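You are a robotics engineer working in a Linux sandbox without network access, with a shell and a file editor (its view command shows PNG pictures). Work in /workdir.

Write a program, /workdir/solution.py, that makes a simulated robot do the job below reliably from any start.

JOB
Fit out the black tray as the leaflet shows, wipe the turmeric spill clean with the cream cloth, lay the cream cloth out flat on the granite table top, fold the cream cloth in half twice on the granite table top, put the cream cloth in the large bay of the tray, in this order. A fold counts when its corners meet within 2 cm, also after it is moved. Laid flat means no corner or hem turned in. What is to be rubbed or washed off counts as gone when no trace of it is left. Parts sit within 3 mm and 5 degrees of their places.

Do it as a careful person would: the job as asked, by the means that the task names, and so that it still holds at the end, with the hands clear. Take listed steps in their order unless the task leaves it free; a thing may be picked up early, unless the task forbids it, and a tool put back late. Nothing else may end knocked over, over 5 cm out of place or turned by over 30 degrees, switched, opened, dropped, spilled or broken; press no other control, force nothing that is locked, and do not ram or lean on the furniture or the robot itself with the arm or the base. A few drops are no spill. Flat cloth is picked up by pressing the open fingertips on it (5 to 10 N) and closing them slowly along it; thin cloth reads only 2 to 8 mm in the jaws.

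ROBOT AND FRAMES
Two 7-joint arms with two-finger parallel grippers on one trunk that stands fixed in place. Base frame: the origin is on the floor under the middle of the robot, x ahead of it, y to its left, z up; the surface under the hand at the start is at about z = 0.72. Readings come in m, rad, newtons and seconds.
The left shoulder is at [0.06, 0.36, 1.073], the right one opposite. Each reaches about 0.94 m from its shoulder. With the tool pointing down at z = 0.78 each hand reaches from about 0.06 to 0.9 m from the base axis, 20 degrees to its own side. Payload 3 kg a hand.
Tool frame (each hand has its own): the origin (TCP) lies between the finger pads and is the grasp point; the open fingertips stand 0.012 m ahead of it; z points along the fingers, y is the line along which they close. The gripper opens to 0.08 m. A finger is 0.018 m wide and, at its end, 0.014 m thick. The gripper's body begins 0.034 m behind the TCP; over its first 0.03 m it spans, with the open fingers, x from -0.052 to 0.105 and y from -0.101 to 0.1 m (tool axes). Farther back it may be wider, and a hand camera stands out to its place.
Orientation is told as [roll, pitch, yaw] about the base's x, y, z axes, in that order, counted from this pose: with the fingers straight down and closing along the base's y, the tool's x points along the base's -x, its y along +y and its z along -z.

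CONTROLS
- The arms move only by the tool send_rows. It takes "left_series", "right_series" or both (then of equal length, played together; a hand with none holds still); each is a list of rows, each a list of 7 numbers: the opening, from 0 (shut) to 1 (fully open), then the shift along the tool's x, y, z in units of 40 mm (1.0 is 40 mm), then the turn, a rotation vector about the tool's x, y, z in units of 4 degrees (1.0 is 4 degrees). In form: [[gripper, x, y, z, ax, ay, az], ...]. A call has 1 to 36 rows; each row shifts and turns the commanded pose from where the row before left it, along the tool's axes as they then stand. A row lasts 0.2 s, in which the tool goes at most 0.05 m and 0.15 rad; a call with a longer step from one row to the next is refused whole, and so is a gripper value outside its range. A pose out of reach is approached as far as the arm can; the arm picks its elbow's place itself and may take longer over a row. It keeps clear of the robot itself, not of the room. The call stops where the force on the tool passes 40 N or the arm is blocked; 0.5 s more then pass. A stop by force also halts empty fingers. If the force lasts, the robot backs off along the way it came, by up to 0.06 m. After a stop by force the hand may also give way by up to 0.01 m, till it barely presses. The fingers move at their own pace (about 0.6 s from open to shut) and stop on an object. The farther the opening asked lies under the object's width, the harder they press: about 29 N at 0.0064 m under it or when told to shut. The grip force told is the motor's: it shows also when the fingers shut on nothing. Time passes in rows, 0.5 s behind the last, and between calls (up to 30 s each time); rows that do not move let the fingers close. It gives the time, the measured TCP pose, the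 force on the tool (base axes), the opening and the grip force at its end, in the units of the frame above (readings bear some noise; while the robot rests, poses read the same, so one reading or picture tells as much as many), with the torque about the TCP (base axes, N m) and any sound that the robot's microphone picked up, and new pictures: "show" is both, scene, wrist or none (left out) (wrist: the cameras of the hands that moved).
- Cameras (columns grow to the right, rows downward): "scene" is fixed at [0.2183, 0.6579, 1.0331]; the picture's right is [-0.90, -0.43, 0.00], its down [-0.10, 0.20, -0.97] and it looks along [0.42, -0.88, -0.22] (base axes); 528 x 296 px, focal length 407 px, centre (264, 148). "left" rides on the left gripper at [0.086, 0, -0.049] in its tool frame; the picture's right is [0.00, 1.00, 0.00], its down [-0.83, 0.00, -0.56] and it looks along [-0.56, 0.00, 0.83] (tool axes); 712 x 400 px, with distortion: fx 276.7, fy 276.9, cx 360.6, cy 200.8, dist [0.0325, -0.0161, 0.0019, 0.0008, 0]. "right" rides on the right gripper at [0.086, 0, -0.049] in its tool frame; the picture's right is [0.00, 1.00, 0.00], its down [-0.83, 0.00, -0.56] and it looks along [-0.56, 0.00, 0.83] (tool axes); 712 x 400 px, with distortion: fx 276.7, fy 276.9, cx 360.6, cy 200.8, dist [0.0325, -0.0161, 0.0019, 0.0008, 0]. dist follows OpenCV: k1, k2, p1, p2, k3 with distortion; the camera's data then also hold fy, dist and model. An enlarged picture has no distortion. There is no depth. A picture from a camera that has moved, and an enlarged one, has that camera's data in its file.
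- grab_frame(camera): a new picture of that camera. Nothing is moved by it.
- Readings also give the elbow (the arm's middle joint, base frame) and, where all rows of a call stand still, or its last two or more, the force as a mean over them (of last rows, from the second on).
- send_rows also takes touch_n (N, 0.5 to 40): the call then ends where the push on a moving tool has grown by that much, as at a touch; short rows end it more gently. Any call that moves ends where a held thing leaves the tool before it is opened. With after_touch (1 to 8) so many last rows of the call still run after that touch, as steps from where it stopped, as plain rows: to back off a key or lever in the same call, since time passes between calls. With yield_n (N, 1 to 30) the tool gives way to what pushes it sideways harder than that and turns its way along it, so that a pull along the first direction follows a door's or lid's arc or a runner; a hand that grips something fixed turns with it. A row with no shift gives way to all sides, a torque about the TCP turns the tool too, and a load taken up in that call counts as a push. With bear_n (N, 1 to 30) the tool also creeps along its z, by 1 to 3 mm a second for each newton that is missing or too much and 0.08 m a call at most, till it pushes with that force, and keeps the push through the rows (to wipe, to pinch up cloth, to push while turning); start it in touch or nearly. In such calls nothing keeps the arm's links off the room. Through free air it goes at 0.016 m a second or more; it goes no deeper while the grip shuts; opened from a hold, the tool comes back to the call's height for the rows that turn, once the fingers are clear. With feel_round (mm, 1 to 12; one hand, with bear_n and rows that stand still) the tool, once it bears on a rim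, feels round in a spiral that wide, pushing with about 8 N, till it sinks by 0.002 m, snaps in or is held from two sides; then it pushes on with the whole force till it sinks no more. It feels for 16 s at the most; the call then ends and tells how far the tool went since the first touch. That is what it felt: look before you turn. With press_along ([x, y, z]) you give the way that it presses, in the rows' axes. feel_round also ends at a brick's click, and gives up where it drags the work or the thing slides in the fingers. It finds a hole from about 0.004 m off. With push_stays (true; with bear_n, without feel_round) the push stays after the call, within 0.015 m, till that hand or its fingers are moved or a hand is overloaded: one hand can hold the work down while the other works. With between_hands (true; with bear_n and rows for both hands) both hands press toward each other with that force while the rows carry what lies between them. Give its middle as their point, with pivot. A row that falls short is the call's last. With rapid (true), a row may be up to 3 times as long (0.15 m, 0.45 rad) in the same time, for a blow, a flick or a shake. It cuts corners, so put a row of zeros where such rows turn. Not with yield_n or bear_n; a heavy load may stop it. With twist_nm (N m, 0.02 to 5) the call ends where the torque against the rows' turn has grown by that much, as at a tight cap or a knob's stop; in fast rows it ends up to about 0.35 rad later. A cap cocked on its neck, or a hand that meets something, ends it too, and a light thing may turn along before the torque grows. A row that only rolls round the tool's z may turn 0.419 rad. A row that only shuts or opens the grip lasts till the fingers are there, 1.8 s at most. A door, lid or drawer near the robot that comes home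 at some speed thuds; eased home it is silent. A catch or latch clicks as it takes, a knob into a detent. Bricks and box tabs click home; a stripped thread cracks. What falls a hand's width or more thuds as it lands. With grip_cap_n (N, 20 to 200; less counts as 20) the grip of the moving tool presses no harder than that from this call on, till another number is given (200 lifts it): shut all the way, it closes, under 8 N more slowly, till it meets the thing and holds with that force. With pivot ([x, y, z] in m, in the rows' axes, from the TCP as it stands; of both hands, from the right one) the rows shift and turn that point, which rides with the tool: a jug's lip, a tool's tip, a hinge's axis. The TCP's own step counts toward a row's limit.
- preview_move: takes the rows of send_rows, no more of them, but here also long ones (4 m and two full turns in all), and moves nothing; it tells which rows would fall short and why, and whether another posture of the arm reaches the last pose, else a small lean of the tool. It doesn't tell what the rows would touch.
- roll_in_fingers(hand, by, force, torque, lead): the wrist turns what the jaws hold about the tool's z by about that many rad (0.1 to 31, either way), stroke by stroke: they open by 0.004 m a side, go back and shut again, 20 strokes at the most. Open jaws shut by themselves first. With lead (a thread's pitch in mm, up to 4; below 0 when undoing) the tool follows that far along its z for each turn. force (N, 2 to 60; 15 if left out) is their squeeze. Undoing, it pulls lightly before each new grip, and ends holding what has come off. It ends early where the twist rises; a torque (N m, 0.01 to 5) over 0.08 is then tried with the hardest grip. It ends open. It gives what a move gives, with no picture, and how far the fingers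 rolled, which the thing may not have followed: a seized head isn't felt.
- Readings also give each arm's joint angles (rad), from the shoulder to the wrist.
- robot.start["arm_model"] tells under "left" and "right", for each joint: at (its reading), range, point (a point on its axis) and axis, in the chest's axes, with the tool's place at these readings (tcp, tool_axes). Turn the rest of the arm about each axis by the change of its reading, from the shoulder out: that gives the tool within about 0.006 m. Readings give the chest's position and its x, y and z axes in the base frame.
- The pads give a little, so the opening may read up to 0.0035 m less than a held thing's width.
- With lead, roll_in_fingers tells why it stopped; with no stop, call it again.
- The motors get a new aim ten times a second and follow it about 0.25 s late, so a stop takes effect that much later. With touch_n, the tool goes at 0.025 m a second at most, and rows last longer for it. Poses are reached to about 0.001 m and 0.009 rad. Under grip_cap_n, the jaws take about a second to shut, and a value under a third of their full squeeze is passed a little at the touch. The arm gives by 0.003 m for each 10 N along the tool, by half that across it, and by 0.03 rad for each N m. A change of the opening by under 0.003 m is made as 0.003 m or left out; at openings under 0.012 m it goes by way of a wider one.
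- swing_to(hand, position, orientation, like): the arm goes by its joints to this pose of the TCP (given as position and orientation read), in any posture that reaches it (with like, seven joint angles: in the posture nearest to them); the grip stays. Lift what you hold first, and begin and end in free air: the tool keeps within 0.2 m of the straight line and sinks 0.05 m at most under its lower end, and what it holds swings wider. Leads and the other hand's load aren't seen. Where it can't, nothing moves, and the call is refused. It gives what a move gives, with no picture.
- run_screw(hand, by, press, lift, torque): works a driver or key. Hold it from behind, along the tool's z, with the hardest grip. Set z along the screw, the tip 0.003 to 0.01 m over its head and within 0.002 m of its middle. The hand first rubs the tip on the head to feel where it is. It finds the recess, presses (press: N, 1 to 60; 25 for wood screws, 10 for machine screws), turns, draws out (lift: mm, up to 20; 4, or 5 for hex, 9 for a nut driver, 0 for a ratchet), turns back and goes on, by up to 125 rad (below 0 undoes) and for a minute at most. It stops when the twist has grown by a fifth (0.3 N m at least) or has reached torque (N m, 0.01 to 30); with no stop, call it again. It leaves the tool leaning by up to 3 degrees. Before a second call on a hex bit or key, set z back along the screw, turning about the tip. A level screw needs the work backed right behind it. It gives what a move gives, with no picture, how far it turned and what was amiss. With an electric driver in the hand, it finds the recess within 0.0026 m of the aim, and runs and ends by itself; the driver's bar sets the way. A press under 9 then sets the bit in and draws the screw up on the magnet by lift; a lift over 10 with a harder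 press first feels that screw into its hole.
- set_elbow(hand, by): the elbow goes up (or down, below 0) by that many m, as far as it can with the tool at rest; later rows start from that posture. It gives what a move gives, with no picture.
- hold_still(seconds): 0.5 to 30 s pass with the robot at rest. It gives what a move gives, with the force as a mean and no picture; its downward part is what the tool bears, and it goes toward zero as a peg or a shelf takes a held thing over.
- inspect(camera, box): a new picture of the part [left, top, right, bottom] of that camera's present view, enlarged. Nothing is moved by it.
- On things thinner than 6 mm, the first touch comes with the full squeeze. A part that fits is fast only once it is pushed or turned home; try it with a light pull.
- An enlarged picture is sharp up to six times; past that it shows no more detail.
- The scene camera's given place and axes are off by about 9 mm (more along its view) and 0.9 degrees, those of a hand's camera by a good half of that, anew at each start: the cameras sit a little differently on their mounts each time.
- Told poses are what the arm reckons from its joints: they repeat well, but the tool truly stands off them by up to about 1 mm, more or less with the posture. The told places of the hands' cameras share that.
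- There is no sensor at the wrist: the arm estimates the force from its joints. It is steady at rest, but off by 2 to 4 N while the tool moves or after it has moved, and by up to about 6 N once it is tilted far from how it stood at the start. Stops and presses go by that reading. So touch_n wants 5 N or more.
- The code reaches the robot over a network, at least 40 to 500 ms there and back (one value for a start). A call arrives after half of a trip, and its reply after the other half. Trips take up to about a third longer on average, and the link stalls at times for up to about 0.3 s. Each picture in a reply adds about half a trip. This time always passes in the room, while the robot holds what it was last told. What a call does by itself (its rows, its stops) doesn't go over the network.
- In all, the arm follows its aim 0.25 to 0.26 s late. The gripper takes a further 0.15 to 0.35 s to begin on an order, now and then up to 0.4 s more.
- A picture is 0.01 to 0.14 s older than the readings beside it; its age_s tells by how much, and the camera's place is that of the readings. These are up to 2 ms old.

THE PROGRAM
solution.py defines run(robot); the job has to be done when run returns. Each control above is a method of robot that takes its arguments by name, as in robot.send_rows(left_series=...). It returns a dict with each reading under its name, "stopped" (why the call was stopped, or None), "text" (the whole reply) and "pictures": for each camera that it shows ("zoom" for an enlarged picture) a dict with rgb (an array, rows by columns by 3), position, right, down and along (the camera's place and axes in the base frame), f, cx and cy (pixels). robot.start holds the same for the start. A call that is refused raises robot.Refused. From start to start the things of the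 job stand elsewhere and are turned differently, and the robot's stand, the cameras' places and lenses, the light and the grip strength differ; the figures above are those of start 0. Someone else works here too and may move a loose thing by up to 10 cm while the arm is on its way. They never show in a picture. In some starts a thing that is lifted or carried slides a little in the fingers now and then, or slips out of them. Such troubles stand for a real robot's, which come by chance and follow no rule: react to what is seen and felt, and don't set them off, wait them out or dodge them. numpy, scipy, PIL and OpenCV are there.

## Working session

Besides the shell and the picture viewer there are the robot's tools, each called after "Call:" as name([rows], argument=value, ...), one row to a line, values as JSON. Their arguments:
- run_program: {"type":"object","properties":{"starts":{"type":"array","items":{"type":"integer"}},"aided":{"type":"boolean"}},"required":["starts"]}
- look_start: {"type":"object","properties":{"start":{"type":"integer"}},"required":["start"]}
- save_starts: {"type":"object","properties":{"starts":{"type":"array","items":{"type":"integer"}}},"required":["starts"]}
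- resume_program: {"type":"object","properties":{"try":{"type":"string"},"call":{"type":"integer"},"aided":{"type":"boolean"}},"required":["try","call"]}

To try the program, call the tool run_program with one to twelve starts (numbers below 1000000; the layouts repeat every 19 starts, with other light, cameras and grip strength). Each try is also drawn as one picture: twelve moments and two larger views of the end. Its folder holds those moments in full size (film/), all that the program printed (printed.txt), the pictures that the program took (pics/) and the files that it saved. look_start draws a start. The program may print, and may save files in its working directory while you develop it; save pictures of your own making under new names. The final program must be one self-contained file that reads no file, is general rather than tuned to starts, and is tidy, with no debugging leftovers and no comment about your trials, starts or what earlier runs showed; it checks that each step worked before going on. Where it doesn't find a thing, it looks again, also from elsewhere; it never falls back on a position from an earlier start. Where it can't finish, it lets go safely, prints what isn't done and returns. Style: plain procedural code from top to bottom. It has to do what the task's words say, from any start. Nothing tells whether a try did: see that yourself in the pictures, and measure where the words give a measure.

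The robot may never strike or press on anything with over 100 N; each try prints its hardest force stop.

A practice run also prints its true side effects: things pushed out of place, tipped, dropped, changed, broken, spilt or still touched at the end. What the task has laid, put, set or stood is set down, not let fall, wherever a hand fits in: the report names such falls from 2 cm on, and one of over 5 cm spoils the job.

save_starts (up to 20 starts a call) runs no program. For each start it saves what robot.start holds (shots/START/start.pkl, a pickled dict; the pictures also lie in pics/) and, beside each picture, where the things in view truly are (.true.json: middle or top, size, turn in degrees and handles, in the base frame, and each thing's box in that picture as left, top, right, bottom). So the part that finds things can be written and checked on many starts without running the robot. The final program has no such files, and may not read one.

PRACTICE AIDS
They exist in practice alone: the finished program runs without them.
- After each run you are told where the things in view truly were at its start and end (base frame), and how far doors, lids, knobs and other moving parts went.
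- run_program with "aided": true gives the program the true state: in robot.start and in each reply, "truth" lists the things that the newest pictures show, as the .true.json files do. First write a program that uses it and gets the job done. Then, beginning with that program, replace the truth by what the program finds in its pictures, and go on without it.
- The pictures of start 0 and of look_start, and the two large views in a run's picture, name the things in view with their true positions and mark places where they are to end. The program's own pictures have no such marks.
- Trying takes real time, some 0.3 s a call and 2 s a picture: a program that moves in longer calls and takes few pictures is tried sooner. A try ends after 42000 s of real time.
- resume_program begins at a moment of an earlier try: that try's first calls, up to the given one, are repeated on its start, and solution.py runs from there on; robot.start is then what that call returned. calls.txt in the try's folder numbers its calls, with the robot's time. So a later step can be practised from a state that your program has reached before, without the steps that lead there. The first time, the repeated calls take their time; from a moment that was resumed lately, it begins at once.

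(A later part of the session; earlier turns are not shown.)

Call:
run_program(starts=[418,419,420,422,423,425,430,434,435], aided=true)

```text
start 418: the program ran to its end; ended at 217 s after 141 calls; force stops 0; side effects: none; picture: runs/088_start418/film.png
truly, at the start (base frame, m): yellow rack middle [0.742, -0.272, 0.734], turned -100.0 degrees; white soap tub middle [0.706, -0.069, 0.742], turned -57.0 degrees; green scourer middle [0.601, -0.287, 0.73], turned 88.0 degrees; cream cloth middle [0.582, 0.195, 0.725], its own corners [[0.594, 0.227, 0.725], [0.382, 0.143, 0.724], [0.515, 0.233, 0.722], [0.785, 0.244, 0.721]], 57% lying open; turmeric spill middle [0.59, -0.15, 0.72], turned -90.0 degrees; granite table top top [0.65, -0.15, 0.72], turned -90.0 degrees; large bay of the tray top [0.602, -0.485, 0.724], turned -90.0 degrees; black tray middle [0.645, -0.485, 0.733], turned -90.0 degrees
truly, at the end (base frame, m): yellow rack middle [0.763, -0.448, 0.738], turned -90.0 degrees; white soap tub middle [0.764, -0.548, 0.746], turned 1.0 degrees; green scourer middle [0.764, -0.448, 0.762], turned 90.0 degrees; cream cloth middle [0.582, 0.195, 0.725], its own corners [[0.594, 0.227, 0.725], [0.382, 0.143, 0.724], [0.515, 0.233, 0.722], [0.785, 0.244, 0.721]], 57% lying open; turmeric spill middle [0.59, -0.15, 0.72], turned -90.0 degrees; granite table top top [0.65, -0.15, 0.72], turned -90.0 degrees; large bay of the tray top [0.605, -0.485, 0.724], turned -90.0 degrees; black tray middle [0.648, -0.485, 0.733], turned -90.0 degrees

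start 419: the program ran to its end; ended at 243 s after 151 calls; force stops 0; side effects: none; picture: runs/088_start419/film.png
truly, at the start (base frame, m): yellow rack middle [0.654, -0.241, 0.734], turned 118.0 degrees; white soap tub middle [0.707, 0.032, 0.742], turned -92.0 degrees; green scourer middle [0.743, -0.107, 0.73], turned -44.0 degrees; cream cloth middle [0.601, 0.231, 0.725], its own corners [[0.607, 0.264, 0.725], [0.416, 0.141, 0.724], [0.528, 0.255, 0.722], [0.79, 0.32, 0.721]], 57% lying open; turmeric spill middle [0.59, -0.1, 0.72], turned -90.0 degrees; granite table top top [0.65, -0.1, 0.72], turned -90.0 degrees; large bay of the tray top [0.602, -0.435, 0.724], turned -90.0 degrees; black tray middle [0.645, -0.435, 0.733], turned -90.0 degrees
truly, at the end (base frame, m): yellow rack middle [0.762, -0.398, 0.738], turned 90.0 degrees; white soap tub middle [0.762, -0.499, 0.746], turned -81.0 degrees; green scourer middle [0.764, -0.398, 0.762], turned -90.0 degrees; cream cloth middle [0.601, 0.231, 0.725], its own corners [[0.607, 0.264, 0.725], [0.416, 0.141, 0.724], [0.528, 0.255, 0.722], [0.79, 0.32, 0.721]], 57% lying open; turmeric spill middle [0.59, -0.1, 0.72], turned -90.0 degrees; granite table top top [0.65, -0.1, 0.72], turned -90.0 degrees; large bay of the tray top [0.604, -0.435, 0.724], turned -90.0 degrees; black tray middle [0.647, -0.435, 0.733], turned -90.0 degrees

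start 420: the program ran to its end; ended at 434 s after 267 calls; force stops 0; side effects: none; picture: runs/088_start420/film.png
truly, at the start (base frame, m): yellow rack middle [0.761, 0.063, 0.734], turned 108.0 degrees; white soap tub middle [0.686, 0.175, 0.742], turned -104.0 degrees; green scourer middle [0.632, -0.002, 0.73], turned -79.0 degrees; cream cloth middle [0.642, 0.349, 0.725], its own corners [[0.645, 0.381, 0.724], [0.47, 0.236, 0.724], [0.566, 0.363, 0.722], [0.818, 0.461, 0.721]], 57% lying open; turmeric spill middle [0.59, 0.05, 0.72], turned -90.0 degrees; granite table top top [0.65, 0.05, 0.72], turned -90.0 degrees; large bay of the tray top [0.602, -0.285, 0.724], turned -90.0 degrees; black tray middle [0.645, -0.285, 0.733], turned -90.0 degrees
truly, at the end (base frame, m): yellow rack middle [0.763, -0.249, 0.738], turned -90.0 degrees; white soap tub middle [0.461, -0.013, 0.742], turned -66.0 degrees; green scourer middle [0.632, -0.002, 0.73], turned -79.0 degrees; cream cloth middle [0.642, 0.349, 0.725], its own corners [[0.645, 0.381, 0.724], [0.47, 0.236, 0.724], [0.566, 0.363, 0.722], [0.818, 0.461, 0.721]], 57% lying open; turmeric spill middle [0.59, 0.05, 0.72], turned -90.0 degrees; granite table top top [0.65, 0.05, 0.72], turned -90.0 degrees; large bay of the tray top [0.605, -0.285, 0.724], turned -90.0 degrees; black tray middle [0.647, -0.285, 0.733], turned -90.0 degrees
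tub the tub would not sit in its place
scourer the scourer would not sit in its place

start 422: the program ran to its end; ended at 393 s after 206 calls; force stops 0; side effects: none; picture: runs/088_start422/film.png
truly, at the start (base frame, m): yellow rack middle [0.673, -0.198, 0.734], turned -48.0 degrees; white soap tub middle [0.771, -0.067, 0.742], turned 74.0 degrees; green scourer middle [0.572, -0.03, 0.73], turned 109.0 degrees; cream cloth middle [0.604, 0.242, 0.725], its own corners [[0.595, 0.276, 0.725], [0.472, 0.083, 0.724], [0.528, 0.234, 0.722], [0.74, 0.4, 0.721]], 56% lying open; turmeric spill middle [0.59, -0.1, 0.72], turned -90.0 degrees; granite table top top [0.65, -0.1, 0.72], turned -90.0 degrees; large bay of the tray top [0.602, -0.435, 0.724], turned -90.0 degrees; black tray middle [0.645, -0.435, 0.733], turned -90.0 degrees
truly, at the end (base frame, m): yellow rack middle [0.762, -0.402, 0.75], turned -91.0 degrees; white soap tub middle [0.771, -0.067, 0.742], turned 74.0 degrees; green scourer middle [0.572, -0.03, 0.73], turned 109.0 degrees; cream cloth middle [0.604, 0.242, 0.725], its own corners [[0.595, 0.276, 0.725], [0.472, 0.083, 0.724], [0.528, 0.234, 0.722], [0.74, 0.4, 0.721]], 56% lying open; turmeric spill middle [0.59, -0.1, 0.72], turned -90.0 degrees; granite table top top [0.65, -0.1, 0.72], turned -90.0 degrees; black tray middle [0.645, -0.435, 0.733], turned -90.0 degrees; leaflet middle [0.966, -0.058, 0.853], turned -92.0 degrees
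rack the rack would not sit in its place

start 423: the program ran to its end; ended at 333 s after 188 calls; force stops 1, the hardest at 40 N; side effects: none; picture: runs/088_start423/film.png
truly, at the start (base frame, m): yellow rack middle [0.586, -0.119, 0.734], turned 1.0 degrees; white soap tub middle [0.559, 0.0, 0.742], turned -94.0 degrees; green scourer middle [0.778, -0.011, 0.73], turned -40.0 degrees; cream cloth middle [0.642, 0.249, 0.725], its own corners [[0.645, 0.281, 0.724], [0.47, 0.136, 0.724], [0.566, 0.263, 0.722], [0.818, 0.361, 0.721]], 57% lying open; turmeric spill middle [0.59, -0.05, 0.72], turned -90.0 degrees; granite table top top [0.65, -0.05, 0.72], turned -90.0 degrees; large bay of the tray top [0.602, -0.385, 0.724], turned -90.0 degrees; black tray middle [0.645, -0.385, 0.733], turned -90.0 degrees; leaflet middle [0.96, -0.007, 0.853], turned -93.0 degrees
truly, at the end (base frame, m): yellow rack middle [0.846, -0.611, 0.738], turned 9.0 degrees; white soap tub middle [0.746, -0.626, 0.746], turned -91.0 degrees; green scourer middle [0.805, -0.384, 0.749], turned 22.0 degrees; cream cloth middle [0.642, 0.249, 0.725], its own corners [[0.645, 0.281, 0.724], [0.47, 0.136, 0.724], [0.566, 0.263, 0.722], [0.818, 0.361, 0.721]], 57% lying open; turmeric spill middle [0.59, -0.05, 0.72], turned -90.0 degrees; granite table top top [0.65, -0.05, 0.72], turned -90.0 degrees
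scourer the tray was not found

start 425: the program ran to its end; ended at 255 s after 166 calls; force stops 0; side effects: none; picture: runs/088_start425/film.png
truly, at the start (base frame, m): yellow rack middle [0.624, -0.198, 0.734], turned 25.0 degrees; white soap tub middle [0.537, -0.059, 0.742], turned -44.0 degrees; green scourer middle [0.724, -0.085, 0.73], turned -25.0 degrees; cream cloth middle [0.584, 0.253, 0.725], its own corners [[0.577, 0.286, 0.725], [0.443, 0.102, 0.724], [0.507, 0.249, 0.722], [0.728, 0.404, 0.721]], 57% lying open; turmeric spill middle [0.59, -0.05, 0.72], turned -90.0 degrees; granite table top top [0.65, -0.05, 0.72], turned -90.0 degrees; large bay of the tray top [0.602, -0.385, 0.724], turned -90.0 degrees; black tray middle [0.645, -0.385, 0.733], turned -90.0 degrees
truly, at the end (base frame, m): yellow rack middle [0.763, -0.349, 0.738], turned 89.0 degrees; white soap tub middle [0.762, -0.45, 0.746], turned 31.0 degrees; green scourer middle [0.764, -0.348, 0.762], turned -90.0 degrees; cream cloth middle [0.584, 0.253, 0.725], its own corners [[0.577, 0.286, 0.725], [0.443, 0.102, 0.724], [0.507, 0.249, 0.722], [0.728, 0.404, 0.721]], 57% lying open; turmeric spill middle [0.59, -0.05, 0.72], turned -90.0 degrees; granite table top top [0.65, -0.05, 0.72], turned -90.0 degrees; large bay of the tray top [0.605, -0.385, 0.724], turned -90.0 degrees; black tray middle [0.647, -0.385, 0.733], turned -90.0 degrees

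start 430: the program ran to its end; ended at 430 s after 193 calls; force stops 0; side effects: none; picture: runs/088_start430/film.png
truly, at the start (base frame, m): yellow rack middle [0.523, 0.012, 0.734], turned 83.0 degrees; white soap tub middle [0.745, 0.041, 0.742], turned -77.0 degrees; green scourer middle [0.618, -0.127, 0.73], turned 161.0 degrees; cream cloth middle [0.638, 0.311, 0.725], its own corners [[0.637, 0.345, 0.725], [0.47, 0.191, 0.724], [0.562, 0.322, 0.722], [0.81, 0.428, 0.721]], 57% lying open; turmeric spill middle [0.59, -0.05, 0.72], turned -90.0 degrees; granite table top top [0.65, -0.05, 0.72], turned -90.0 degrees; large bay of the tray top [0.602, -0.385, 0.724], turned -90.0 degrees; black tray middle [0.645, -0.385, 0.733], turned -90.0 degrees; leaflet middle [0.892, -0.001, 0.853], turned -91.0 degrees
truly, at the end (base frame, m): yellow rack middle [0.763, -0.348, 0.738], turned 90.0 degrees; white soap tub middle [0.658, -0.451, 0.75], turned -88.0 degrees; green scourer middle [0.762, -0.348, 0.762], turned -90.0 degrees; cream cloth middle [0.638, 0.311, 0.725], its own corners [[0.637, 0.345, 0.725], [0.47, 0.191, 0.724], [0.562, 0.322, 0.722], [0.81, 0.428, 0.721]], 57% lying open; turmeric spill middle [0.59, -0.05, 0.72], turned -90.0 degrees; granite table top top [0.65, -0.05, 0.72], turned -90.0 degrees; large bay of the tray top [0.605, -0.384, 0.724], turned -90.0 degrees; black tray middle [0.647, -0.385, 0.733], turned -90.0 degrees
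tub the tub would not sit in its place

start 434: the program ran to its end; ended at 225 s after 146 calls; force stops 0; side effects: none; picture: runs/088_start434/film.png
truly, at the start (base frame, m): yellow rack middle [0.681, -0.094, 0.734], turned -116.0 degrees; white soap tub middle [0.694, 0.186, 0.742], turned -79.0 degrees; green scourer middle [0.617, 0.11, 0.73], turned 97.0 degrees; cream cloth middle [0.634, 0.366, 0.725], its own corners [[0.636, 0.4, 0.725], [0.462, 0.253, 0.724], [0.559, 0.381, 0.722], [0.812, 0.475, 0.721]], 56% lying open; turmeric spill middle [0.59, 0.05, 0.72], turned -90.0 degrees; granite table top top [0.65, 0.05, 0.72], turned -90.0 degrees; large bay of the tray top [0.602, -0.285, 0.724], turned -90.0 degrees; black tray middle [0.645, -0.285, 0.733], turned -90.0 degrees; leaflet middle [0.94, 0.049, 0.853], turned -90.0 degrees
truly, at the end (base frame, m): yellow rack middle [0.762, -0.248, 0.738], turned -90.0 degrees; white soap tub middle [0.763, -0.348, 0.746], turned 26.0 degrees; green scourer middle [0.764, -0.247, 0.762], turned 90.0 degrees; cream cloth middle [0.634, 0.366, 0.725], its own corners [[0.636, 0.4, 0.725], [0.462, 0.253, 0.724], [0.559, 0.381, 0.722], [0.812, 0.475, 0.721]], 56% lying open; turmeric spill middle [0.59, 0.05, 0.72], turned -90.0 degrees; granite table top top [0.65, 0.05, 0.72], turned -90.0 degrees; large bay of the tray top [0.605, -0.285, 0.724], turned -90.0 degrees; black tray middle [0.647, -0.285, 0.733], turned -90.0 degrees

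start 435: the program ran to its end; ended at 260 s after 173 calls; force stops 0; side effects: none; picture: runs/088_start435/film.png
truly, at the start (base frame, m): yellow rack middle [0.64, -0.149, 0.734], turned -113.0 degrees; white soap tub middle [0.628, 0.026, 0.742], turned -90.0 degrees; green scourer middle [0.712, 0.002, 0.73], turned 104.0 degrees; cream cloth middle [0.606, 0.27, 0.725], its own corners [[0.609, 0.304, 0.725], [0.431, 0.162, 0.724], [0.531, 0.287, 0.722], [0.786, 0.376, 0.721]], 56% lying open; turmeric spill middle [0.59, -0.05, 0.72], turned -90.0 degrees; granite table top top [0.65, -0.05, 0.72], turned -90.0 degrees; large bay of the tray top [0.603, -0.385, 0.724], turned -90.0 degrees; black tray middle [0.645, -0.385, 0.733], turned -90.0 degrees; leaflet middle [0.895, -0.011, 0.853], turned -90.0 degrees
truly, at the end (base frame, m): yellow rack middle [0.762, -0.347, 0.738], turned -90.0 degrees; white soap tub middle [0.761, -0.448, 0.746], turned -60.0 degrees; green scourer middle [0.761, -0.348, 0.762], turned 90.0 degrees; cream cloth middle [0.606, 0.27, 0.725], its own corners [[0.609, 0.304, 0.725], [0.431, 0.162, 0.724], [0.531, 0.287, 0.722], [0.786, 0.376, 0.721]], 56% lying open; turmeric spill middle [0.59, -0.05, 0.72], turned -90.0 degrees; granite table top top [0.65, -0.05, 0.72], turned -90.0 degrees; large bay of the tray top [0.603, -0.384, 0.724], turned -90.0 degrees; black tray middle [0.646, -0.384, 0.733], turned -90.0 degrees
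```

```bash
cd /workdir; for s in 420 422 423 430; do echo == $s; grep -E "DROP|RESULT|grasp|draw clear|fallen|seated|standing|^hold" runs/088_start$s/log.txt | cut -c1-170 | head -48; done
```

```text
== 420
grasp rack left False [0.7621 0.0634 0.746 ] [0.07  0.    0.014] [-0. -0. -1.] -1.27
grasp rack right True [ 0.492 -0.05   0.752] [0.07 0.   0.02] [ 0.  0. -1.] 0.0
DROP rack [-0.1553  0.0533  0.0758] [-0.1606  0.1715  0.014 ] -161.0 0
grasp rack right True [ 0.4875 -0.115   0.752 ] [0.07   0.     0.0134] [-0. -0. -1.] 0.34
hold rack [0.0006 0.     0.0314] [ 0.001  -0.0008  0.0333] [-0.0057  0.0063  0.0009] 0.00023992383081168606 0.0
standing -0.0018356367209125812
seated rack [-0.0003  0.0006 -0.    ] -0.1962676399676874
RESULT rack ok 126.4
grasp tub left False [0.6873 0.1757 0.762 ] [0.07 0.   0.03] [-0.  0. -1.] -1.05
grasp tub right True [ 0.492 -0.05   0.761] [0.07  0.    0.029] [ 0.  0. -1.] 1.31
DROP tub [-0.1299 -0.0631  0.0853] [-0.1125 -0.0554  0.03  ] -88.0 90
  fallen tub (array([ 0.5367, -0.3399,  0.7487]), array([ 0.9945,  0.0905, -0.053 ])) 0.56
grasp tub right False [ 0.5427 -0.3394  0.7483] [ 0.07   -1.2     0.0032] [-0.3897 -0.2422 -0.8885] 0.1
  fallen tub (array([ 0.5394, -0.3417,  0.7524]), array([-0.9814, -0.1033, -0.1618])) 0.6
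grasp tub right False [ 0.5335 -0.3423  0.7514] [ 0.06   -1.2     0.0028] [ 0.4775  0.2775 -0.8337] -3.0
  fallen tub (array([ 0.535 , -0.3409,  0.7487]), array([ 0.9936,  0.0501, -0.101 ])) 0.52
grasp tub right False [ 0.5409 -0.3406  0.7481] [ 0.06   -1.2     0.0016] [-0.4619  0.1748 -0.8695] 0.03
  fallen tub (array([ 0.5361, -0.3418,  0.7511]), array([ 0.9968,  0.0624, -0.05  ])) 0.6
  fallen tub (array([ 0.5352, -0.3417,  0.7496]), array([ 0.9936,  0.0774, -0.0818])) 0.51
grasp tub right False [ 0.5412 -0.3413  0.7491] [ 0.06   -1.2     0.0022] [-0.4466  0.1133 -0.8876] 0.06
  fallen tub (array([ 0.5404, -0.3412,  0.7505]), array([-0.9801, -0.058 , -0.1897])) 0.66
draw clear tub [ 0.5404 -0.3412  0.7845] [0.0153 0.037  0.    ]
  fallen tub (array([ 0.5351, -0.3323,  0.7515]), array([ 0.9964,  0.0193, -0.082 ])) 0.57
grasp tub right False [ 0.5411 -0.3321  0.751 ] [ 0.07   -0.95    0.0055] [-0.6465 -0.0016 -0.7629] 0.02
  fallen tub (array([ 0.5352, -0.3315,  0.752 ]), array([ 0.9973,  0.0106, -0.073 ])) 0.55
grasp tub right True [ 0.476 -0.014  0.761] [0.07  0.    0.029] [ 0.  0. -1.] 1.57
grasp tub right True [ 0.4621 -0.0137  0.761 ] [0.07  0.    0.029] [-0.  0. -1.] -4.71
grasp tub right True [ 0.4624 -0.0139  0.761 ] [0.07  0.    0.029] [-0.  0. -1.] 1.57
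grasp tub right True [ 0.4621 -0.0139  0.761 ] [0.07  0.    0.029] [-0.  0. -1.] -4.71
RESULT tub the tub would not sit in its place
grasp scourer right True [ 0.6349 -0.0024  0.738 ] [0.068 0.    0.006] [-0.  0. -1.] -4.53
grasp scourer right True [ 0.634  -0.0026  0.738 ] [0.068 0.    0.006] [-0.  0. -1.] -4.53
grasp scourer right True [ 0.6342 -0.0027  0.738 ] [0.068 0.    0.006] [-0.  0. -1.] -4.52
grasp scourer right True [ 0.6339 -0.0026  0.738 ] [0.068 0.    0.006] [-0.  0. -1.] -4.52
  fallen tub None 2.0
grasp scourer right True [ 0.6338 -0.003   0.738 ] [0.068 0.    0.006] [-0.  0. -1.] -4.52
  fallen tub None 2.0
  fallen tub None 2.0
grasp scourer right True [ 0.6335 -0.003   0.738 ] [0.068 0.    0.006] [-0.  0. -1.] -4.52
  fallen tub None 2.0
  fallen scourer None 2.0
  fallen tub None 2.0
  fallen scourer None 2.0
  fallen tub None 2.0
  fallen scourer None 2.0
  fallen tub None 2.0
grasp scourer right True [ 0.6337 -0.0028  0.738 ] [0.068 0.    0.006] [ 0.  0. -1.] -4.53
grasp scourer right True [ 0.6339 -0.0031  0.738 ] [0.068 0.    0.006] [ 0.  0. -1.] -4.53
== 422
grasp rack right True [ 0.6747 -0.1986  0.752 ] [0.07 0.   0.02] [-0.  0. -1.] -3.99
DROP rack [0.0887 0.0373 0.0758] [-0.0033  0.0369  0.018 ] -91.0 180
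grasp rack right True [ 0.6437 -0.3977  0.756 ] [0.07   0.     0.0231] [-0.  0. -1.] 1.57
hold rack [0.0007 0.     0.0322] [ 0.0003 -0.0009  0.0334] [-0.0037  0.001   0.0016] 0.0001414623662886744 0.4305555555555556
standing 0.010532940833493987
  fallen rack (array([ 0.7608, -0.3972,  0.7447]), array([-0.0487,  0.0029,  0.9988])) 0.45
grasp rack right True [ 0.7599 -0.3971  0.7627] [0.07   0.     0.0068] [ 0.0487 -0.0029 -0.9988] 1.55
  fallen rack (array([ 0.7613, -0.3987,  0.7491]), array([-0.0103,  0.0301,  0.9995])) 0.27
hold rack [0.0001 0.     0.0324] [ 0.     -0.0008  0.0334] [ 0.0046 -0.0132 -0.0039] 0.00018830429262458882 0.4166666666666667
standing 0.010422176976186637
  fallen rack (array([ 0.7607, -0.3966,  0.7429]), array([-0.0551, -0.0144,  0.9984])) 0.32
grasp rack right True [ 0.7597 -0.3968  0.7609] [0.07   0.     0.0046] [ 0.0551  0.0144 -0.9984] 1.56
  fallen rack (array([ 0.7617, -0.3993,  0.7492]), array([-0.0107,  0.033 ,  0.9994])) 0.32
hold rack [0.0001 0.     0.0323] [-0.0004 -0.0007  0.0338] [ 0.0017 -0.0096 -0.0032] 0.00018829008608919803 0.4166666666666667
standing 0.01016963586230224
  fallen rack (array([ 0.7614, -0.3978,  0.7442]), array([-0.03  ,  0.0094,  0.9995])) 0.43
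grasp rack right True [ 0.7608 -0.3977  0.7622] [0.07   0.     0.0075] [ 0.03   -0.0094 -0.9995] 1.56
  fallen rack (array([ 0.7624, -0.3995,  0.7492]), array([-0.0051,  0.024 ,  0.9997])) 0.32
hold rack [-0.0001  0.      0.0319] [ 0.0005 -0.0012  0.0329] [-0.0021 -0.0149 -0.0032] 0.000176859601791037 0.4166666666666667
standing 0.010162656722708774
  fallen rack (array([ 0.7606, -0.3987,  0.7458]), array([-0.0292,  0.0132,  0.9995])) 0.35
grasp rack right True [ 0.7601 -0.3984  0.7638] [0.07   0.     0.0088] [ 0.0292 -0.0132 -0.9995] 1.55
  fallen rack (array([ 0.7613, -0.3999,  0.7488]), array([-0.0074,  0.0308,  0.9995])) 0.3
hold rack [-0.0005  0.      0.0319] [-0.0005 -0.001   0.0323] [ 0.0063 -0.0115 -0.0049] 0.0001455833353027998 0.4166666666666667
standing 0.010416193158653275
  fallen rack (array([ 0.7619, -0.3973,  0.7424]), array([-0.0533, -0.0165,  0.9984])) 0.38
grasp rack right True [ 0.7609 -0.3976  0.7604] [0.07   0.     0.0047] [ 0.0533  0.0165 -0.9984] 1.56
  fallen rack (array([ 0.763 , -0.4003,  0.7491]), array([-0.0102,  0.0305,  0.9995])) 0.3
hold rack [0.0002 0.     0.032 ] [-0.0006 -0.0011  0.033 ] [-0.0002 -0.0162 -0.0017] 0.00013474502683772323 0.4305555555555556
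standing 0.009893626294845803
  fallen rack (array([ 0.7621, -0.398 ,  0.7442]), array([-0.044 , -0.0077,  0.999 ])) 0.39
grasp rack right True [ 0.7613 -0.3982  0.7621] [0.07   0.     0.0064] [ 0.044   0.0077 -0.999 ] 1.56
  fallen rack (array([ 0.7629, -0.3997,  0.7486]), array([-0.018 ,  0.0307,  0.9994])) 0.37
hold rack [0.0003 0.     0.0319] [-0.0002 -0.0009  0.0318] [ 0.0039 -0.0279 -0.0029] 0.0001502597075461983 0.4305555555555556
standing 0.010709080611596256
RESULT rack the rack would not sit in its place
== 423
grasp rack right True [ 0.5886 -0.1187  0.752 ] [0.07 0.   0.02] [-0. -0. -1.] 0.02
DROP rack [-0.0598  0.0941  0.0755] [-0.0582  0.1294  0.033 ] 49.0 19
  fallen rack (array([ 0.5897, -0.2566,  0.7502]), array([-0.0036,  0.3256,  0.9455])) 0.45
grasp rack right True [ 0.5896 -0.2507  0.7672] [0.07   0.     0.0193] [ 0.0036 -0.3256 -0.9455] 0.92
  fallen rack (array([ 0.5902, -0.2568,  0.7521]), array([0.0091, 0.3381, 0.9411])) 0.27
hold rack [0.0002 0.     0.0324] [ 0.0011 -0.0011  0.0331] [-0.0106 -0.0068 -0.0088] 0.00033027935581584917 0.0
standing -0.0009306499191995554
seated rack [-0.0005  0.0002 -0.    ] -0.06947428235627585
RESULT rack ok 90.5
grasp tub right True [0.5601 0.0001 0.761 ] [0.07  0.    0.029] [-0.  0. -1.] 1.31
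DROP tub [-0.0604 -0.0623  0.0849] [-0.0888 -0.0564  0.026 ] -79.0 0
grasp tub right True [ 0.5609 -0.443   0.765 ] [0.07   0.     0.0115] [-0.  0. -1.] 0.52
hold tub [0.     0.     0.0409] [-0.0005 -0.0016  0.0422] [ 0.0011 -0.0016  0.    ] 0.001668974284178729 0.2916666666666667
standing 9.979719705965895e-05
seated tub [ 0.0006 -0.0012  0.    ] 0.0
RESULT tub ok 151.4
grasp scourer left False [ 0.7803 -0.0108  0.738 ] [ 0.068  -0.25    0.0041] [ 0.1961 -0.1509 -0.9689] -0.66
grasp scourer right True [0.472 0.014 0.738] [0.068 0.    0.006] [ 0.  0. -1.] 0.0
DROP scourer [-0.0892  0.0371  0.0614] [-0.1131  0.0364  0.014 ] 97.0 0
grasp scourer right False [ 0.5371 -0.3504  0.7495] [ 0.058  -0.      0.0053] [-0.2931 -0.038  -0.9553] -4.58
grasp scourer right False [ 0.5184 -0.3529  0.7495] [ 0.058  -0.      0.0051] [-0.2946 -0.0238 -0.9553] -4.63
grasp scourer right True [ 0.5172 -0.3521  0.742 ] [0.068  0.     0.0026] [-0.  0. -1.] -4.66
hold scourer [-0.0004  0.      0.0172] [ 0.0001 -0.0035  0.0165] [ 0.011  -0.0259 -0.0083] 0.0015096094698284364 0.3611111111111111
RESULT scourer the tray was not found
== 430
grasp rack right True [0.5248 0.012  0.752 ] [0.07 0.   0.02] [-0. -0. -1.] 1.45
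DROP rack [-0.0624  0.0363  0.0759] [-0.0916  0.0373  0.018 ] 90.0 0
grasp rack right True [ 0.5553 -0.3478  0.756 ] [0.07   0.     0.0143] [-0.  0. -1.] 1.56
hold rack [0.0004 0.     0.0313] [ 0.001  -0.0013  0.0323] [-0.015   0.0101 -0.0039] 0.0005628544151589943 0.125
standing -0.0005593338361526978
seated rack [-0.0005  0.0001 -0.    ] -0.22375028043374792
RESULT rack ok 92.2
grasp tub left False [0.7454 0.0406 0.762 ] [0.07   0.     0.0157] [ 0.  0. -1.] -0.52
grasp tub right True [ 0.7463 -0.0399  0.761 ] [0.07   0.     0.0102] [-0. -0. -1.] 0.52
DROP tub [ 0.0887 -0.0628  0.0844] [ 0.0092 -0.0662  0.03  ] -88.0 90
  fallen tub (array([ 0.6603, -0.4518,  0.7549]), array([-0.993 , -0.0895,  0.0767])) 1.68
grasp tub right False [ 0.6544 -0.4523  0.7554] [0.07   1.2    0.0085] [ 0.3143 -0.228  -0.9216] 0.11
  fallen tub (array([ 0.6563, -0.4501,  0.7566]), array([-0.9942, -0.0236, -0.1046])) 0.89
grasp tub right False [ 0.6503 -0.4502  0.756 ] [0.07   1.2    0.0067] [ 0.4601 -0.2441 -0.8537] -0.01
  fallen tub None 2.0
  fallen tub (array([ 0.6603, -0.4501,  0.7513]), array([-0.9925,  0.0109, -0.1215])) 0.41
grasp tub right False [ 0.6544 -0.4501  0.7506] [0.06   1.2    0.0029] [ 0.4641 -0.2949 -0.8353] -0.05
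  fallen tub None 2.0
  fallen tub (array([ 0.6602, -0.4504,  0.7518]), array([-0.9944,  0.0043, -0.1055])) 0.66
grasp tub right False [ 0.6542 -0.4503  0.7511] [0.06   1.2    0.0025] [ 0.458  -0.0756 -0.8857] -0.01
  fallen tub None 2.0
  fallen tub (array([ 0.6607, -0.4494,  0.7514]), array([-0.9911,  0.0259, -0.1306])) 0.55
grasp tub right False [ 0.6547 -0.4493  0.7506] [0.06   1.2    0.0031] [ 0.4714 -0.2356 -0.8498] -0.06
  fallen tub None 2.0
  fallen tub (array([ 0.6602, -0.4497,  0.7507]), array([-0.9954,  0.0027, -0.0963])) 0.67
grasp tub right False [ 0.6543 -0.4497  0.7501] [0.07  1.2   0.002] [ 0.4491  0.1833 -0.8745] 0.02
  fallen tub None 2.0
  fallen tub (array([ 0.6601, -0.4491,  0.7512]), array([-0.9942,  0.019 , -0.1062])) 0.77
grasp tub right False [ 0.6541 -0.4489  0.7505] [0.06   1.2    0.0031] [ 0.4505 -0.2643 -0.8527] -0.05
  fallen tub None 2.0
  fallen tub (array([ 0.66  , -0.4506,  0.7527]), array([-0.9952,  0.0075, -0.0977])) 0.67
grasp tub right False [ 0.654  -0.4505  0.7521] [0.06   1.2    0.0038] [ 0.4444 -0.3078 -0.8413] -0.04
  fallen tub None 2.0
RESULT tub the tub would not sit in its place
grasp scourer right True [ 0.6183 -0.1272  0.738 ] [0.068 0.    0.006] [-0.  0. -1.] -0.33
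  fallen tub None 2.0
DROP scourer [0.115  0.0373 0.078 ] [0.0514 0.0317 0.025 ] -90.0 29
  fallen tub None 2.0
  fallen scourer (array([ 0.7015, -0.3524,  0.7445]), array([-0.5119,  0.0013,  0.859 ])) 0.36
grasp scourer right False [ 0.697  -0.3524  0.752 ] [ 0.058  -0.      0.0046] [ 0.3778 -0.0006 -0.9259] 1.57
  fallen tub None 2.0
  fallen scourer (array([ 0.7015, -0.3517,  0.7425]), array([-0.4463, -0.0347,  0.8942])) 0.27
grasp scourer right True [ 0.468 -0.002  0.738] [0.068 0.    0.006] [ 0.  0. -1.] 0.0
  fallen tub None 2.0
hold scourer [-0.0007  0.      0.0185] [ 0.0005 -0.0009  0.0186] [-0.0001 -0.0113 -0.0021] 0.0003173460158467353 0.2916666666666667
standing -7.514106332828785e-05
seated scourer [-0.0006  0.0001 -0.    ] -0.2613830072526514
RESULT scourer ok 429.4
```

```bash
cd /workdir; grep -v "^  part" runs/088_start420/log.txt | cut -c1-175 | awk '/0.5411 -0.3321/{f=1} f' | sed 's/(\[\[.*//' | head -60; echo ======; grep -v "^  part" runs/088_start423/log.txt | awk '/DROP scourer/{f=1} f' | sed 's/(\[\[.*//'| cut -c1-200 | head -44
```

```text
grasp tub right False [ 0.5411 -0.3321  0.751 ] [ 0.07   -0.95    0.0055] [-0.6465 -0.0016 -0.7629] 0.02
  #147 282.3 send_  R [0.58, -0.3334, 0.8798] [0.021, 0.707, 0.033] F[-1.8, -1.7, 0.3] w0.0798 
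  #148 283.7 send_  R [0.5804, -0.3316, 0.7976] [0.012, 0.698, 0.03] F[-2.1, -1.3, 0.6] w0.0798 
  #149 grab_frame right 
  fallen tub (array([ 0.5352, -0.3315,  0.752 ]), array([ 0.9973,  0.0106, -0.073 ])) 0.55
  #150 286.4 send_  R [0.5407, -0.33, 0.7798] [-0.07, 0.691, -0.033] F[-1.8, -0.4, -0.3] w0.0697 
  #151 288.2 send_ {'touch_n': 10} R [0.5413, -0.3311, 0.7508] [-0.07, 0.691, -0.033] F[-2.1, 0.0, 2.1] w0.0697 
  #152 290.4 send_ {'grip_cap_n': 25} R [0.5413, -0.3312, 0.7507] [-0.075, 0.7, -0.036] F[-2.9, 0.5, 1.7] w0.0514 
  #153 291.4 hold_ {'seconds': 0.5} 
  #154 294.2 send_  R [0.5413, -0.3314, 0.7852] [0.004, -0.503, 0.011] F[1.4, -0.6, -3.1] w0.0514 
  #155 295.0 send_  R [0.5413, -0.3318, 0.7932] [0.004, -0.503, 0.011] F[1.4, -1.3, -2.8] w0.0514 
  #156 298.8 send_  R [0.4759, -0.0129, 0.7912] [-0.002, -0.503, -0.002] F[1.9, -0.9, -1.9] w0.0514 
  #157 301.0 send_  R [0.4772, -0.0143, 0.7596] [-0.003, -0.503, 0.007] F[1.6, -1.0, -0.4] w0.05 
  #158 302.2 send_  R [0.4769, -0.0132, 0.7607] [0.005, -0.499, -0.007] F[1.2, -0.9, -2.3] w0.05 
  #159 303.4 send_ {'touch_n': 7} R [0.4763, -0.0133, 0.7598] [0.005, -0.499, -0.007] F[1.6, -0.3, -0.5] w0.05 stopped in row 3 (right hand): the force on the tool changed by 
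  #160 305.2 send_  R [0.4763, -0.0133, 0.7598] [0.005, -0.499, -0.005] F[2.1, -0.4, -0.7] w0.0798 
  #161 306.4 send_  R [0.4763, -0.0136, 0.7902] [0.007, -0.499, -0.007] F[1.8, -0.9, -2.8] w0.0798 
grasp tub right True [ 0.476 -0.014  0.761] [0.07  0.    0.029] [ 0.  0. -1.] 1.57
  #162 307.3 send_  R [0.4768, -0.0132, 0.8211] [0.002, -0.496, -0.002] F[1.8, 0.3, -3.3] w0.0798 
  #163 308.4 send_  R [0.4758, -0.0141, 0.8203] [-0.011, -0.431, 0.26] F[0.1, -0.8, -2.7] w0.0798  right hand out of reach, approached as far as the arm can: row 3 (row 3: joi
  #164 grab_frame right 
grasp tub right True [ 0.4621 -0.0137  0.761 ] [0.07  0.    0.029] [-0.  0. -1.] -4.71
  #165 309.6 send_  R [0.4726, -0.0142, 0.8199] [-0.021, -0.433, 0.31] F[0.2, -0.8, -2.1] w0.0798  right hand out of reach, approached as far as the arm can: row 1 (row 1: joi
  #166 grab_frame right 
  #167 311.2 send_  R [0.4702, -0.0152, 0.8186] [-0.037, -0.433, 0.359] F[1.1, 0.2, -0.5] w0.0701  right hand out of reach, approached as far as the arm can: row 1 (row 1: joi
  #168 312.0 send_ {'touch_n': 10} R [0.4684, -0.016, 0.8157] [-0.045, -0.435, 0.408] F[0.6, 0.2, -1.8] w0.0701  right hand out of reach, approached as far as the arm can: row
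  #169 313.2 send_  R [0.4684, -0.0161, 0.8157] [-0.045, -0.433, 0.408] F[0.6, 0.1, -1.8] w0.0701 
  #170 314.4 send_  R [0.4679, -0.0158, 0.8459] [-0.047, -0.433, 0.409] F[0.6, 0.0, -2.5] w0.0701 
  #171 315.7 send_  R [0.4669, -0.0156, 0.8459] [-0.055, -0.433, 0.421] F[2.0, 0.4, -2.4] w0.08  right hand out of reach, approached as far as the arm can: row 1 (row 1: joint
  #172 grab_frame right 
grasp tub right True [ 0.4624 -0.0139  0.761 ] [0.07  0.    0.029] [-0.  0. -1.] 1.57
  #173 316.9 send_  R [0.4649, -0.0167, 0.8449] [-0.066, -0.433, 0.47] F[1.7, -0.5, -1.0] w0.08  right hand out of reach, approached as far as the arm can: row 1 (row 1: joint
  #174 grab_frame right 
  #175 318.4 send_  R [0.4628, -0.0165, 0.8415] [-0.086, -0.433, 0.52] F[1.4, 0.6, -2.9] w0.0699  right hand out of reach, approached as far as the arm can: row 1 (row 1: join
  #176 319.2 send_ {'touch_n': 10} R [0.4611, -0.0171, 0.8386] [-0.096, -0.431, 0.555] F[0.6, -0.6, -1.1] w0.0699  right hand out of reach, approached as far as the arm can: r
  #177 320.4 send_  R [0.461, -0.0171, 0.8385] [-0.096, -0.431, 0.553] F[0.5, -0.4, -1.2] w0.0699 
  #178 321.6 send_  R [0.4607, -0.0167, 0.8684] [-0.096, -0.431, 0.553] F[1.3, -0.2, -2.3] w0.0699 
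  #179 322.9 send_  R [0.4608, -0.0166, 0.8681] [-0.105, -0.429, 0.565] F[0.8, -1.4, -1.5] w0.08  right hand out of reach, approached as far as the arm can: row 1 (row 1: join
  #180 grab_frame right 
grasp tub right True [ 0.4621 -0.0139  0.761 ] [0.07  0.    0.029] [-0.  0. -1.] -4.71
  #181 324.0 send_  R [0.458, -0.0179, 0.8661] [-0.115, -0.428, 0.611] F[1.1, 0.8, -0.9] w0.08  right hand out of reach, approached as far as the arm can: row 1 (row 1: joint 
  #182 grab_frame right 
  #183 325.7 send_  R [0.4561, -0.0181, 0.8624] [-0.131, -0.426, 0.658] F[0.7, -0.1, -1.7] w0.0699  right hand out of reach, approached as far as the arm can: row 1 (row 1: jo
  #184 326.5 send_ {'touch_n': 10} R [0.4549, -0.0176, 0.8595] [-0.138, -0.414, 0.679] F[1.3, 0.3, -1.4] w0.0699  right hand out of reach, approached as far as the arm can: ro
  #185 327.7 send_  R [0.4551, -0.0176, 0.8597] [-0.138, -0.416, 0.677] F[1.4, 0.4, -1.4] w0.0699 
  #186 328.9 send_  R [0.4544, -0.0181, 0.8894] [-0.14, -0.422, 0.679] F[2.3, 0.4, -1.2] w0.0699 
RESULT tub the tub would not sit in its place
grasp scourer right True [ 0.6349 -0.0024  0.738 ] [0.068 0.    0.006] [-0.  0. -1.] -4.53
  #187 330.2 send_  R [0.4552, -0.0179, 0.8892] [-0.14, -0.422, 0.679] F[2.3, 0.3, -0.9] w0.08  right hand out of reach, approached as far as the arm can: row 1 (row 1: joint 
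  #188 331.0 send_  R [0.4565, -0.0181, 0.8883] [-0.15, -0.421, 0.7] F[2.3, 0.7, -0.8] w0.08  right hand out of reach, approached as far as the arm can: row 1 (row 1: joint 3,
  #189 grab_frame right 
  #190 332.7 send_  R [0.4587, -0.0186, 0.8856] [-0.159, -0.417, 0.716] F[1.6, 0.9, -1.9] w0.068  right hand out of reach, approached as far as the arm can: row 1 (row 1: join
  #191 333.7 send_ {'touch_n': 10} R [0.4617, -0.0181, 0.8817] [-0.169, -0.419, 0.745] F[1.2, 1.6, -1.6] w0.068  right hand out of reach, approached as far as the arm can: row
  #192 334.9 send_  R [0.4616, -0.0183, 0.8815] [-0.169, -0.419, 0.745] F[1.1, 1.4, -1.6] w0.068 
  #193 336.1 send_  R [0.4611, -0.0179, 0.912] [-0.171, -0.419, 0.745] F[1.2, 0.8, -1.5] w0.068 
  #194 337.4 send_  R [0.4605, -0.0181, 0.9108] [-0.18, -0.417, 0.757] F[1.4, 0.1, -0.9] w0.08  right hand out of reach, approached as far as the arm can: row 1 (row 1: joint 
  #195 grab_frame right 
grasp scourer right True [ 0.634  -0.0026  0.738 ] [0.068 0.    0.006] [-0.  0. -1.] -4.53
  #196 338.5 send_  R [0.4612, -0.0179, 0.9106] [-0.179, -0.417, 0.766] F[0.2, -0.6, -0.2] w0.08  right hand out of reach, approached as far as the arm can: row 1 (row 1: join
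  #197 339.2 send_  R [0.463, -0.0179, 0.9094] [-0.188, -0.414, 0.778] F[0.9, -0.2, -1.4] w0.08  right hand out of reach, approached as far as the arm can: row 1 (row 1: joint
======
DROP scourer [-0.0892  0.0371  0.0614] [-0.1131  0.0364  0.014 ] 97.0 0
  #120 grab_frame right 
  #121 215.0 send_  R [0.5615, -0.3485, 0.782] [-0.002, 0.002, 1.578] F[-1.9, 0.3, -0.5] w0.0798 
  #122 216.3 send_  R [0.5613, -0.3479, 0.8112] [-0.002, 0.0, 1.578] F[-0.8, -0.1, -0.7] w0.0798 
  #123 217.2 send_  R [0.5609, -0.3487, 0.8501] [-0.002, 0.002, 1.578] F[-1.4, 1.6, -0.4] w0.0798 
  #124 218.5 send_  R [0.5621, -0.3475, 0.8503] [0.005, 0.195, 1.597] F[-0.6, 1.1, 0.2] w0.0798 
  #125 grab_frame right 
  #126 219.8 send_  R [0.5621, -0.3487, 0.88] [0.005, 0.195, 1.595] F[-0.4, 1.3, -0.1] w0.0798 
  #127 223.5 send_  R [0.3577, 0.001, 1.0381] [-0.003, 0.095, 0.003] F[0.4, -0.1, 0.3] w0.0798 
  #128 grab_frame right 
grasp scourer right False [ 0.5371 -0.3504  0.7495] [ 0.058  -0.      0.0053] [-0.2931 -0.038  -0.9553] -4.58
  #129 227.6 send_  R [0.5548, -0.3485, 0.8792] [0.304, 0.0, 1.707] F[0.0, 2.5, 1.1] w0.0798 
  #130 228.9 send_  R [0.5538, -0.3479, 0.8069] [0.3, 0.002, 1.695] F[-1.4, 2.1, 1.4] w0.0798 
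  #131 grab_frame right 
  #132 230.4 send_  R [0.5377, -0.3498, 0.7784] [0.3, -0.003, 1.705] F[0.2, 1.4, 2.1] w0.0578 
  #133 232.3 send_ {'touch_n': 10} R [0.5378, -0.3498, 0.7487] [0.298, 0.003, 1.703] F[-0.1, 1.9, 2.0] w0.0578 
  #134 235.6 send_ {'grip_cap_n': 25} R [0.5402, -0.3496, 0.753] [0.297, 0.003, 1.705] F[-0.1, 0.9, 1.7] w0.0262 stopped in row 1 (right hand): the force on the tool passed its limit at 40 N (the read
  #135 236.8 hold_ {'seconds': 0.5}  stops so far: 1, the hardest at 40 N
  #136 238.8 send_  R [0.5404, -0.3495, 0.7532] [0.295, 0.004, 1.705] F[0.0, 1.1, 2.0] w0.058  stops so far: 1, the hardest at 40 N
  #137 240.1 send_  R [0.5401, -0.3493, 0.7831] [0.295, 0.005, 1.705] F[0.0, 2.0, 0.1] w0.058  stops so far: 1, the hardest at 40 N
  #138 241.7 send_  R [0.5402, -0.3492, 0.8496] [0.295, 0.005, 1.705] F[0.6, 1.8, 1.0] w0.08  stops so far: 1, the hardest at 40 N
  #139 243.4 send_  R [0.5404, -0.3493, 0.8507] [0.003, 0.197, 1.602] F[0.9, 1.3, 2.3] w0.08  stops so far: 1, the hardest at 40 N
  #140 grab_frame right 
  #141 244.8 send_  R [0.5406, -0.3499, 0.8797] [0.002, 0.197, 1.602] F[-0.7, 1.0, 1.4] w0.08  stops so far: 1, the hardest at 40 N
  #142 248.3 send_  R [0.3592, 0.0013, 1.0383] [-0.005, 0.094, -0.004] F[-0.1, 0.5, 0.3] w0.08  stops so far: 1, the hardest at 40 N
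  #143 grab_frame right 
grasp scourer right False [ 0.5184 -0.3529  0.7495] [ 0.058  -0.      0.0051] [-0.2946 -0.0238 -0.9553] -4.63
  #144 252.3 send_  R [0.5367, -0.3509, 0.8785] [0.304, -0.005, 1.658] F[-0.6, 1.9, 1.4] w0.08  stops so far: 1, the hardest at 40 N
  #145 253.6 send_  R [0.5361, -0.3514, 0.8069] [0.3, -0.002, 1.648] F[0.3, 2.7, 1.1] w0.08  stops so far: 1, the hardest at 40 N
  #146 grab_frame right 
  #147 255.1 send_  R [0.5188, -0.352, 0.7773] [0.3, 0.003, 1.644] F[0.1, 1.1, 1.7] w0.0619  stops so far: 1, the hardest at 40 N
  #148 256.9 send_ {'touch_n': 10} R [0.5194, -0.3522, 0.7633] [0.3, 0.003, 1.646] F[-0.8, 2.3, -0.1] w0.058 stopped in row 5 (right hand): the force on the tool changed by as much as was asked; the c
  #149 258.2 send_  R [0.5185, -0.3525, 0.7635] [0.3, 0.005, 1.646] F[-0.5, 2.2, -0.3] w0.058  stops so far: 1, the hardest at 40 N
  #150 259.5 send_  R [0.5181, -0.3519, 0.7935] [0.3, 0.005, 1.644] F[-0.1, 1.3, 0.6] w0.058  stops so far: 1, the hardest at 40 N
  #151 260.6 send_  R [0.5179, -0.3519, 0.8503] [0.298, 0.003, 1.644] F[0.3, 1.4, -0.1] w0.08  stops so far: 1, the hardest at 40 N
  #152 262.1 send_  R [0.5182, -0.3521, 0.8501] [-0.001, 0.202, 1.604] F[-0.1, 1.4, 0.3] w0.08  stops so far: 1, the hardest at 40 N
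  #153 grab_frame right 
grasp scourer right True [ 0.5172 -0.3521  0.742 ] [0.068  0.     0.0026] [-0.  0. -1.] -4.66
  #154 263.8 send_  R [0.5177, -0.3513, 0.8019] [0.0, -0.002, 1.621] F[-0.6, 0.3, 0.8] w0.08  stops so far: 1, the hardest at 40 N
  #155 grab_frame right 
  #156 265.9 send_  R [0.5169, -0.3523, 0.7698] [0.003, -0.003, 1.621] F[-1.1, 0.2, 1.7] w0.068  stops so far: 1, the hardest at 40 N
  #157 267.7 send_ {'touch_n': 10} R [0.5178, -0.351, 0.7417] [0.003, -0.003, 1.621] F[-0.2, -0.1, 2.1] w0.068  stops so far: 1, the hardest at 40 N
  #158 273.8 send_ {'grip_cap_n': 25} R [0.518, -0.3517, 0.7412] [0.0, 0.005, 1.609] F[-0.9, -0.5, 0.6] w0.0531  stops so far: 1, the hardest at 40 N
  #159 275.0 hold_ {'seconds': 0.5}  stops so far: 1, the hardest at 40 N
```

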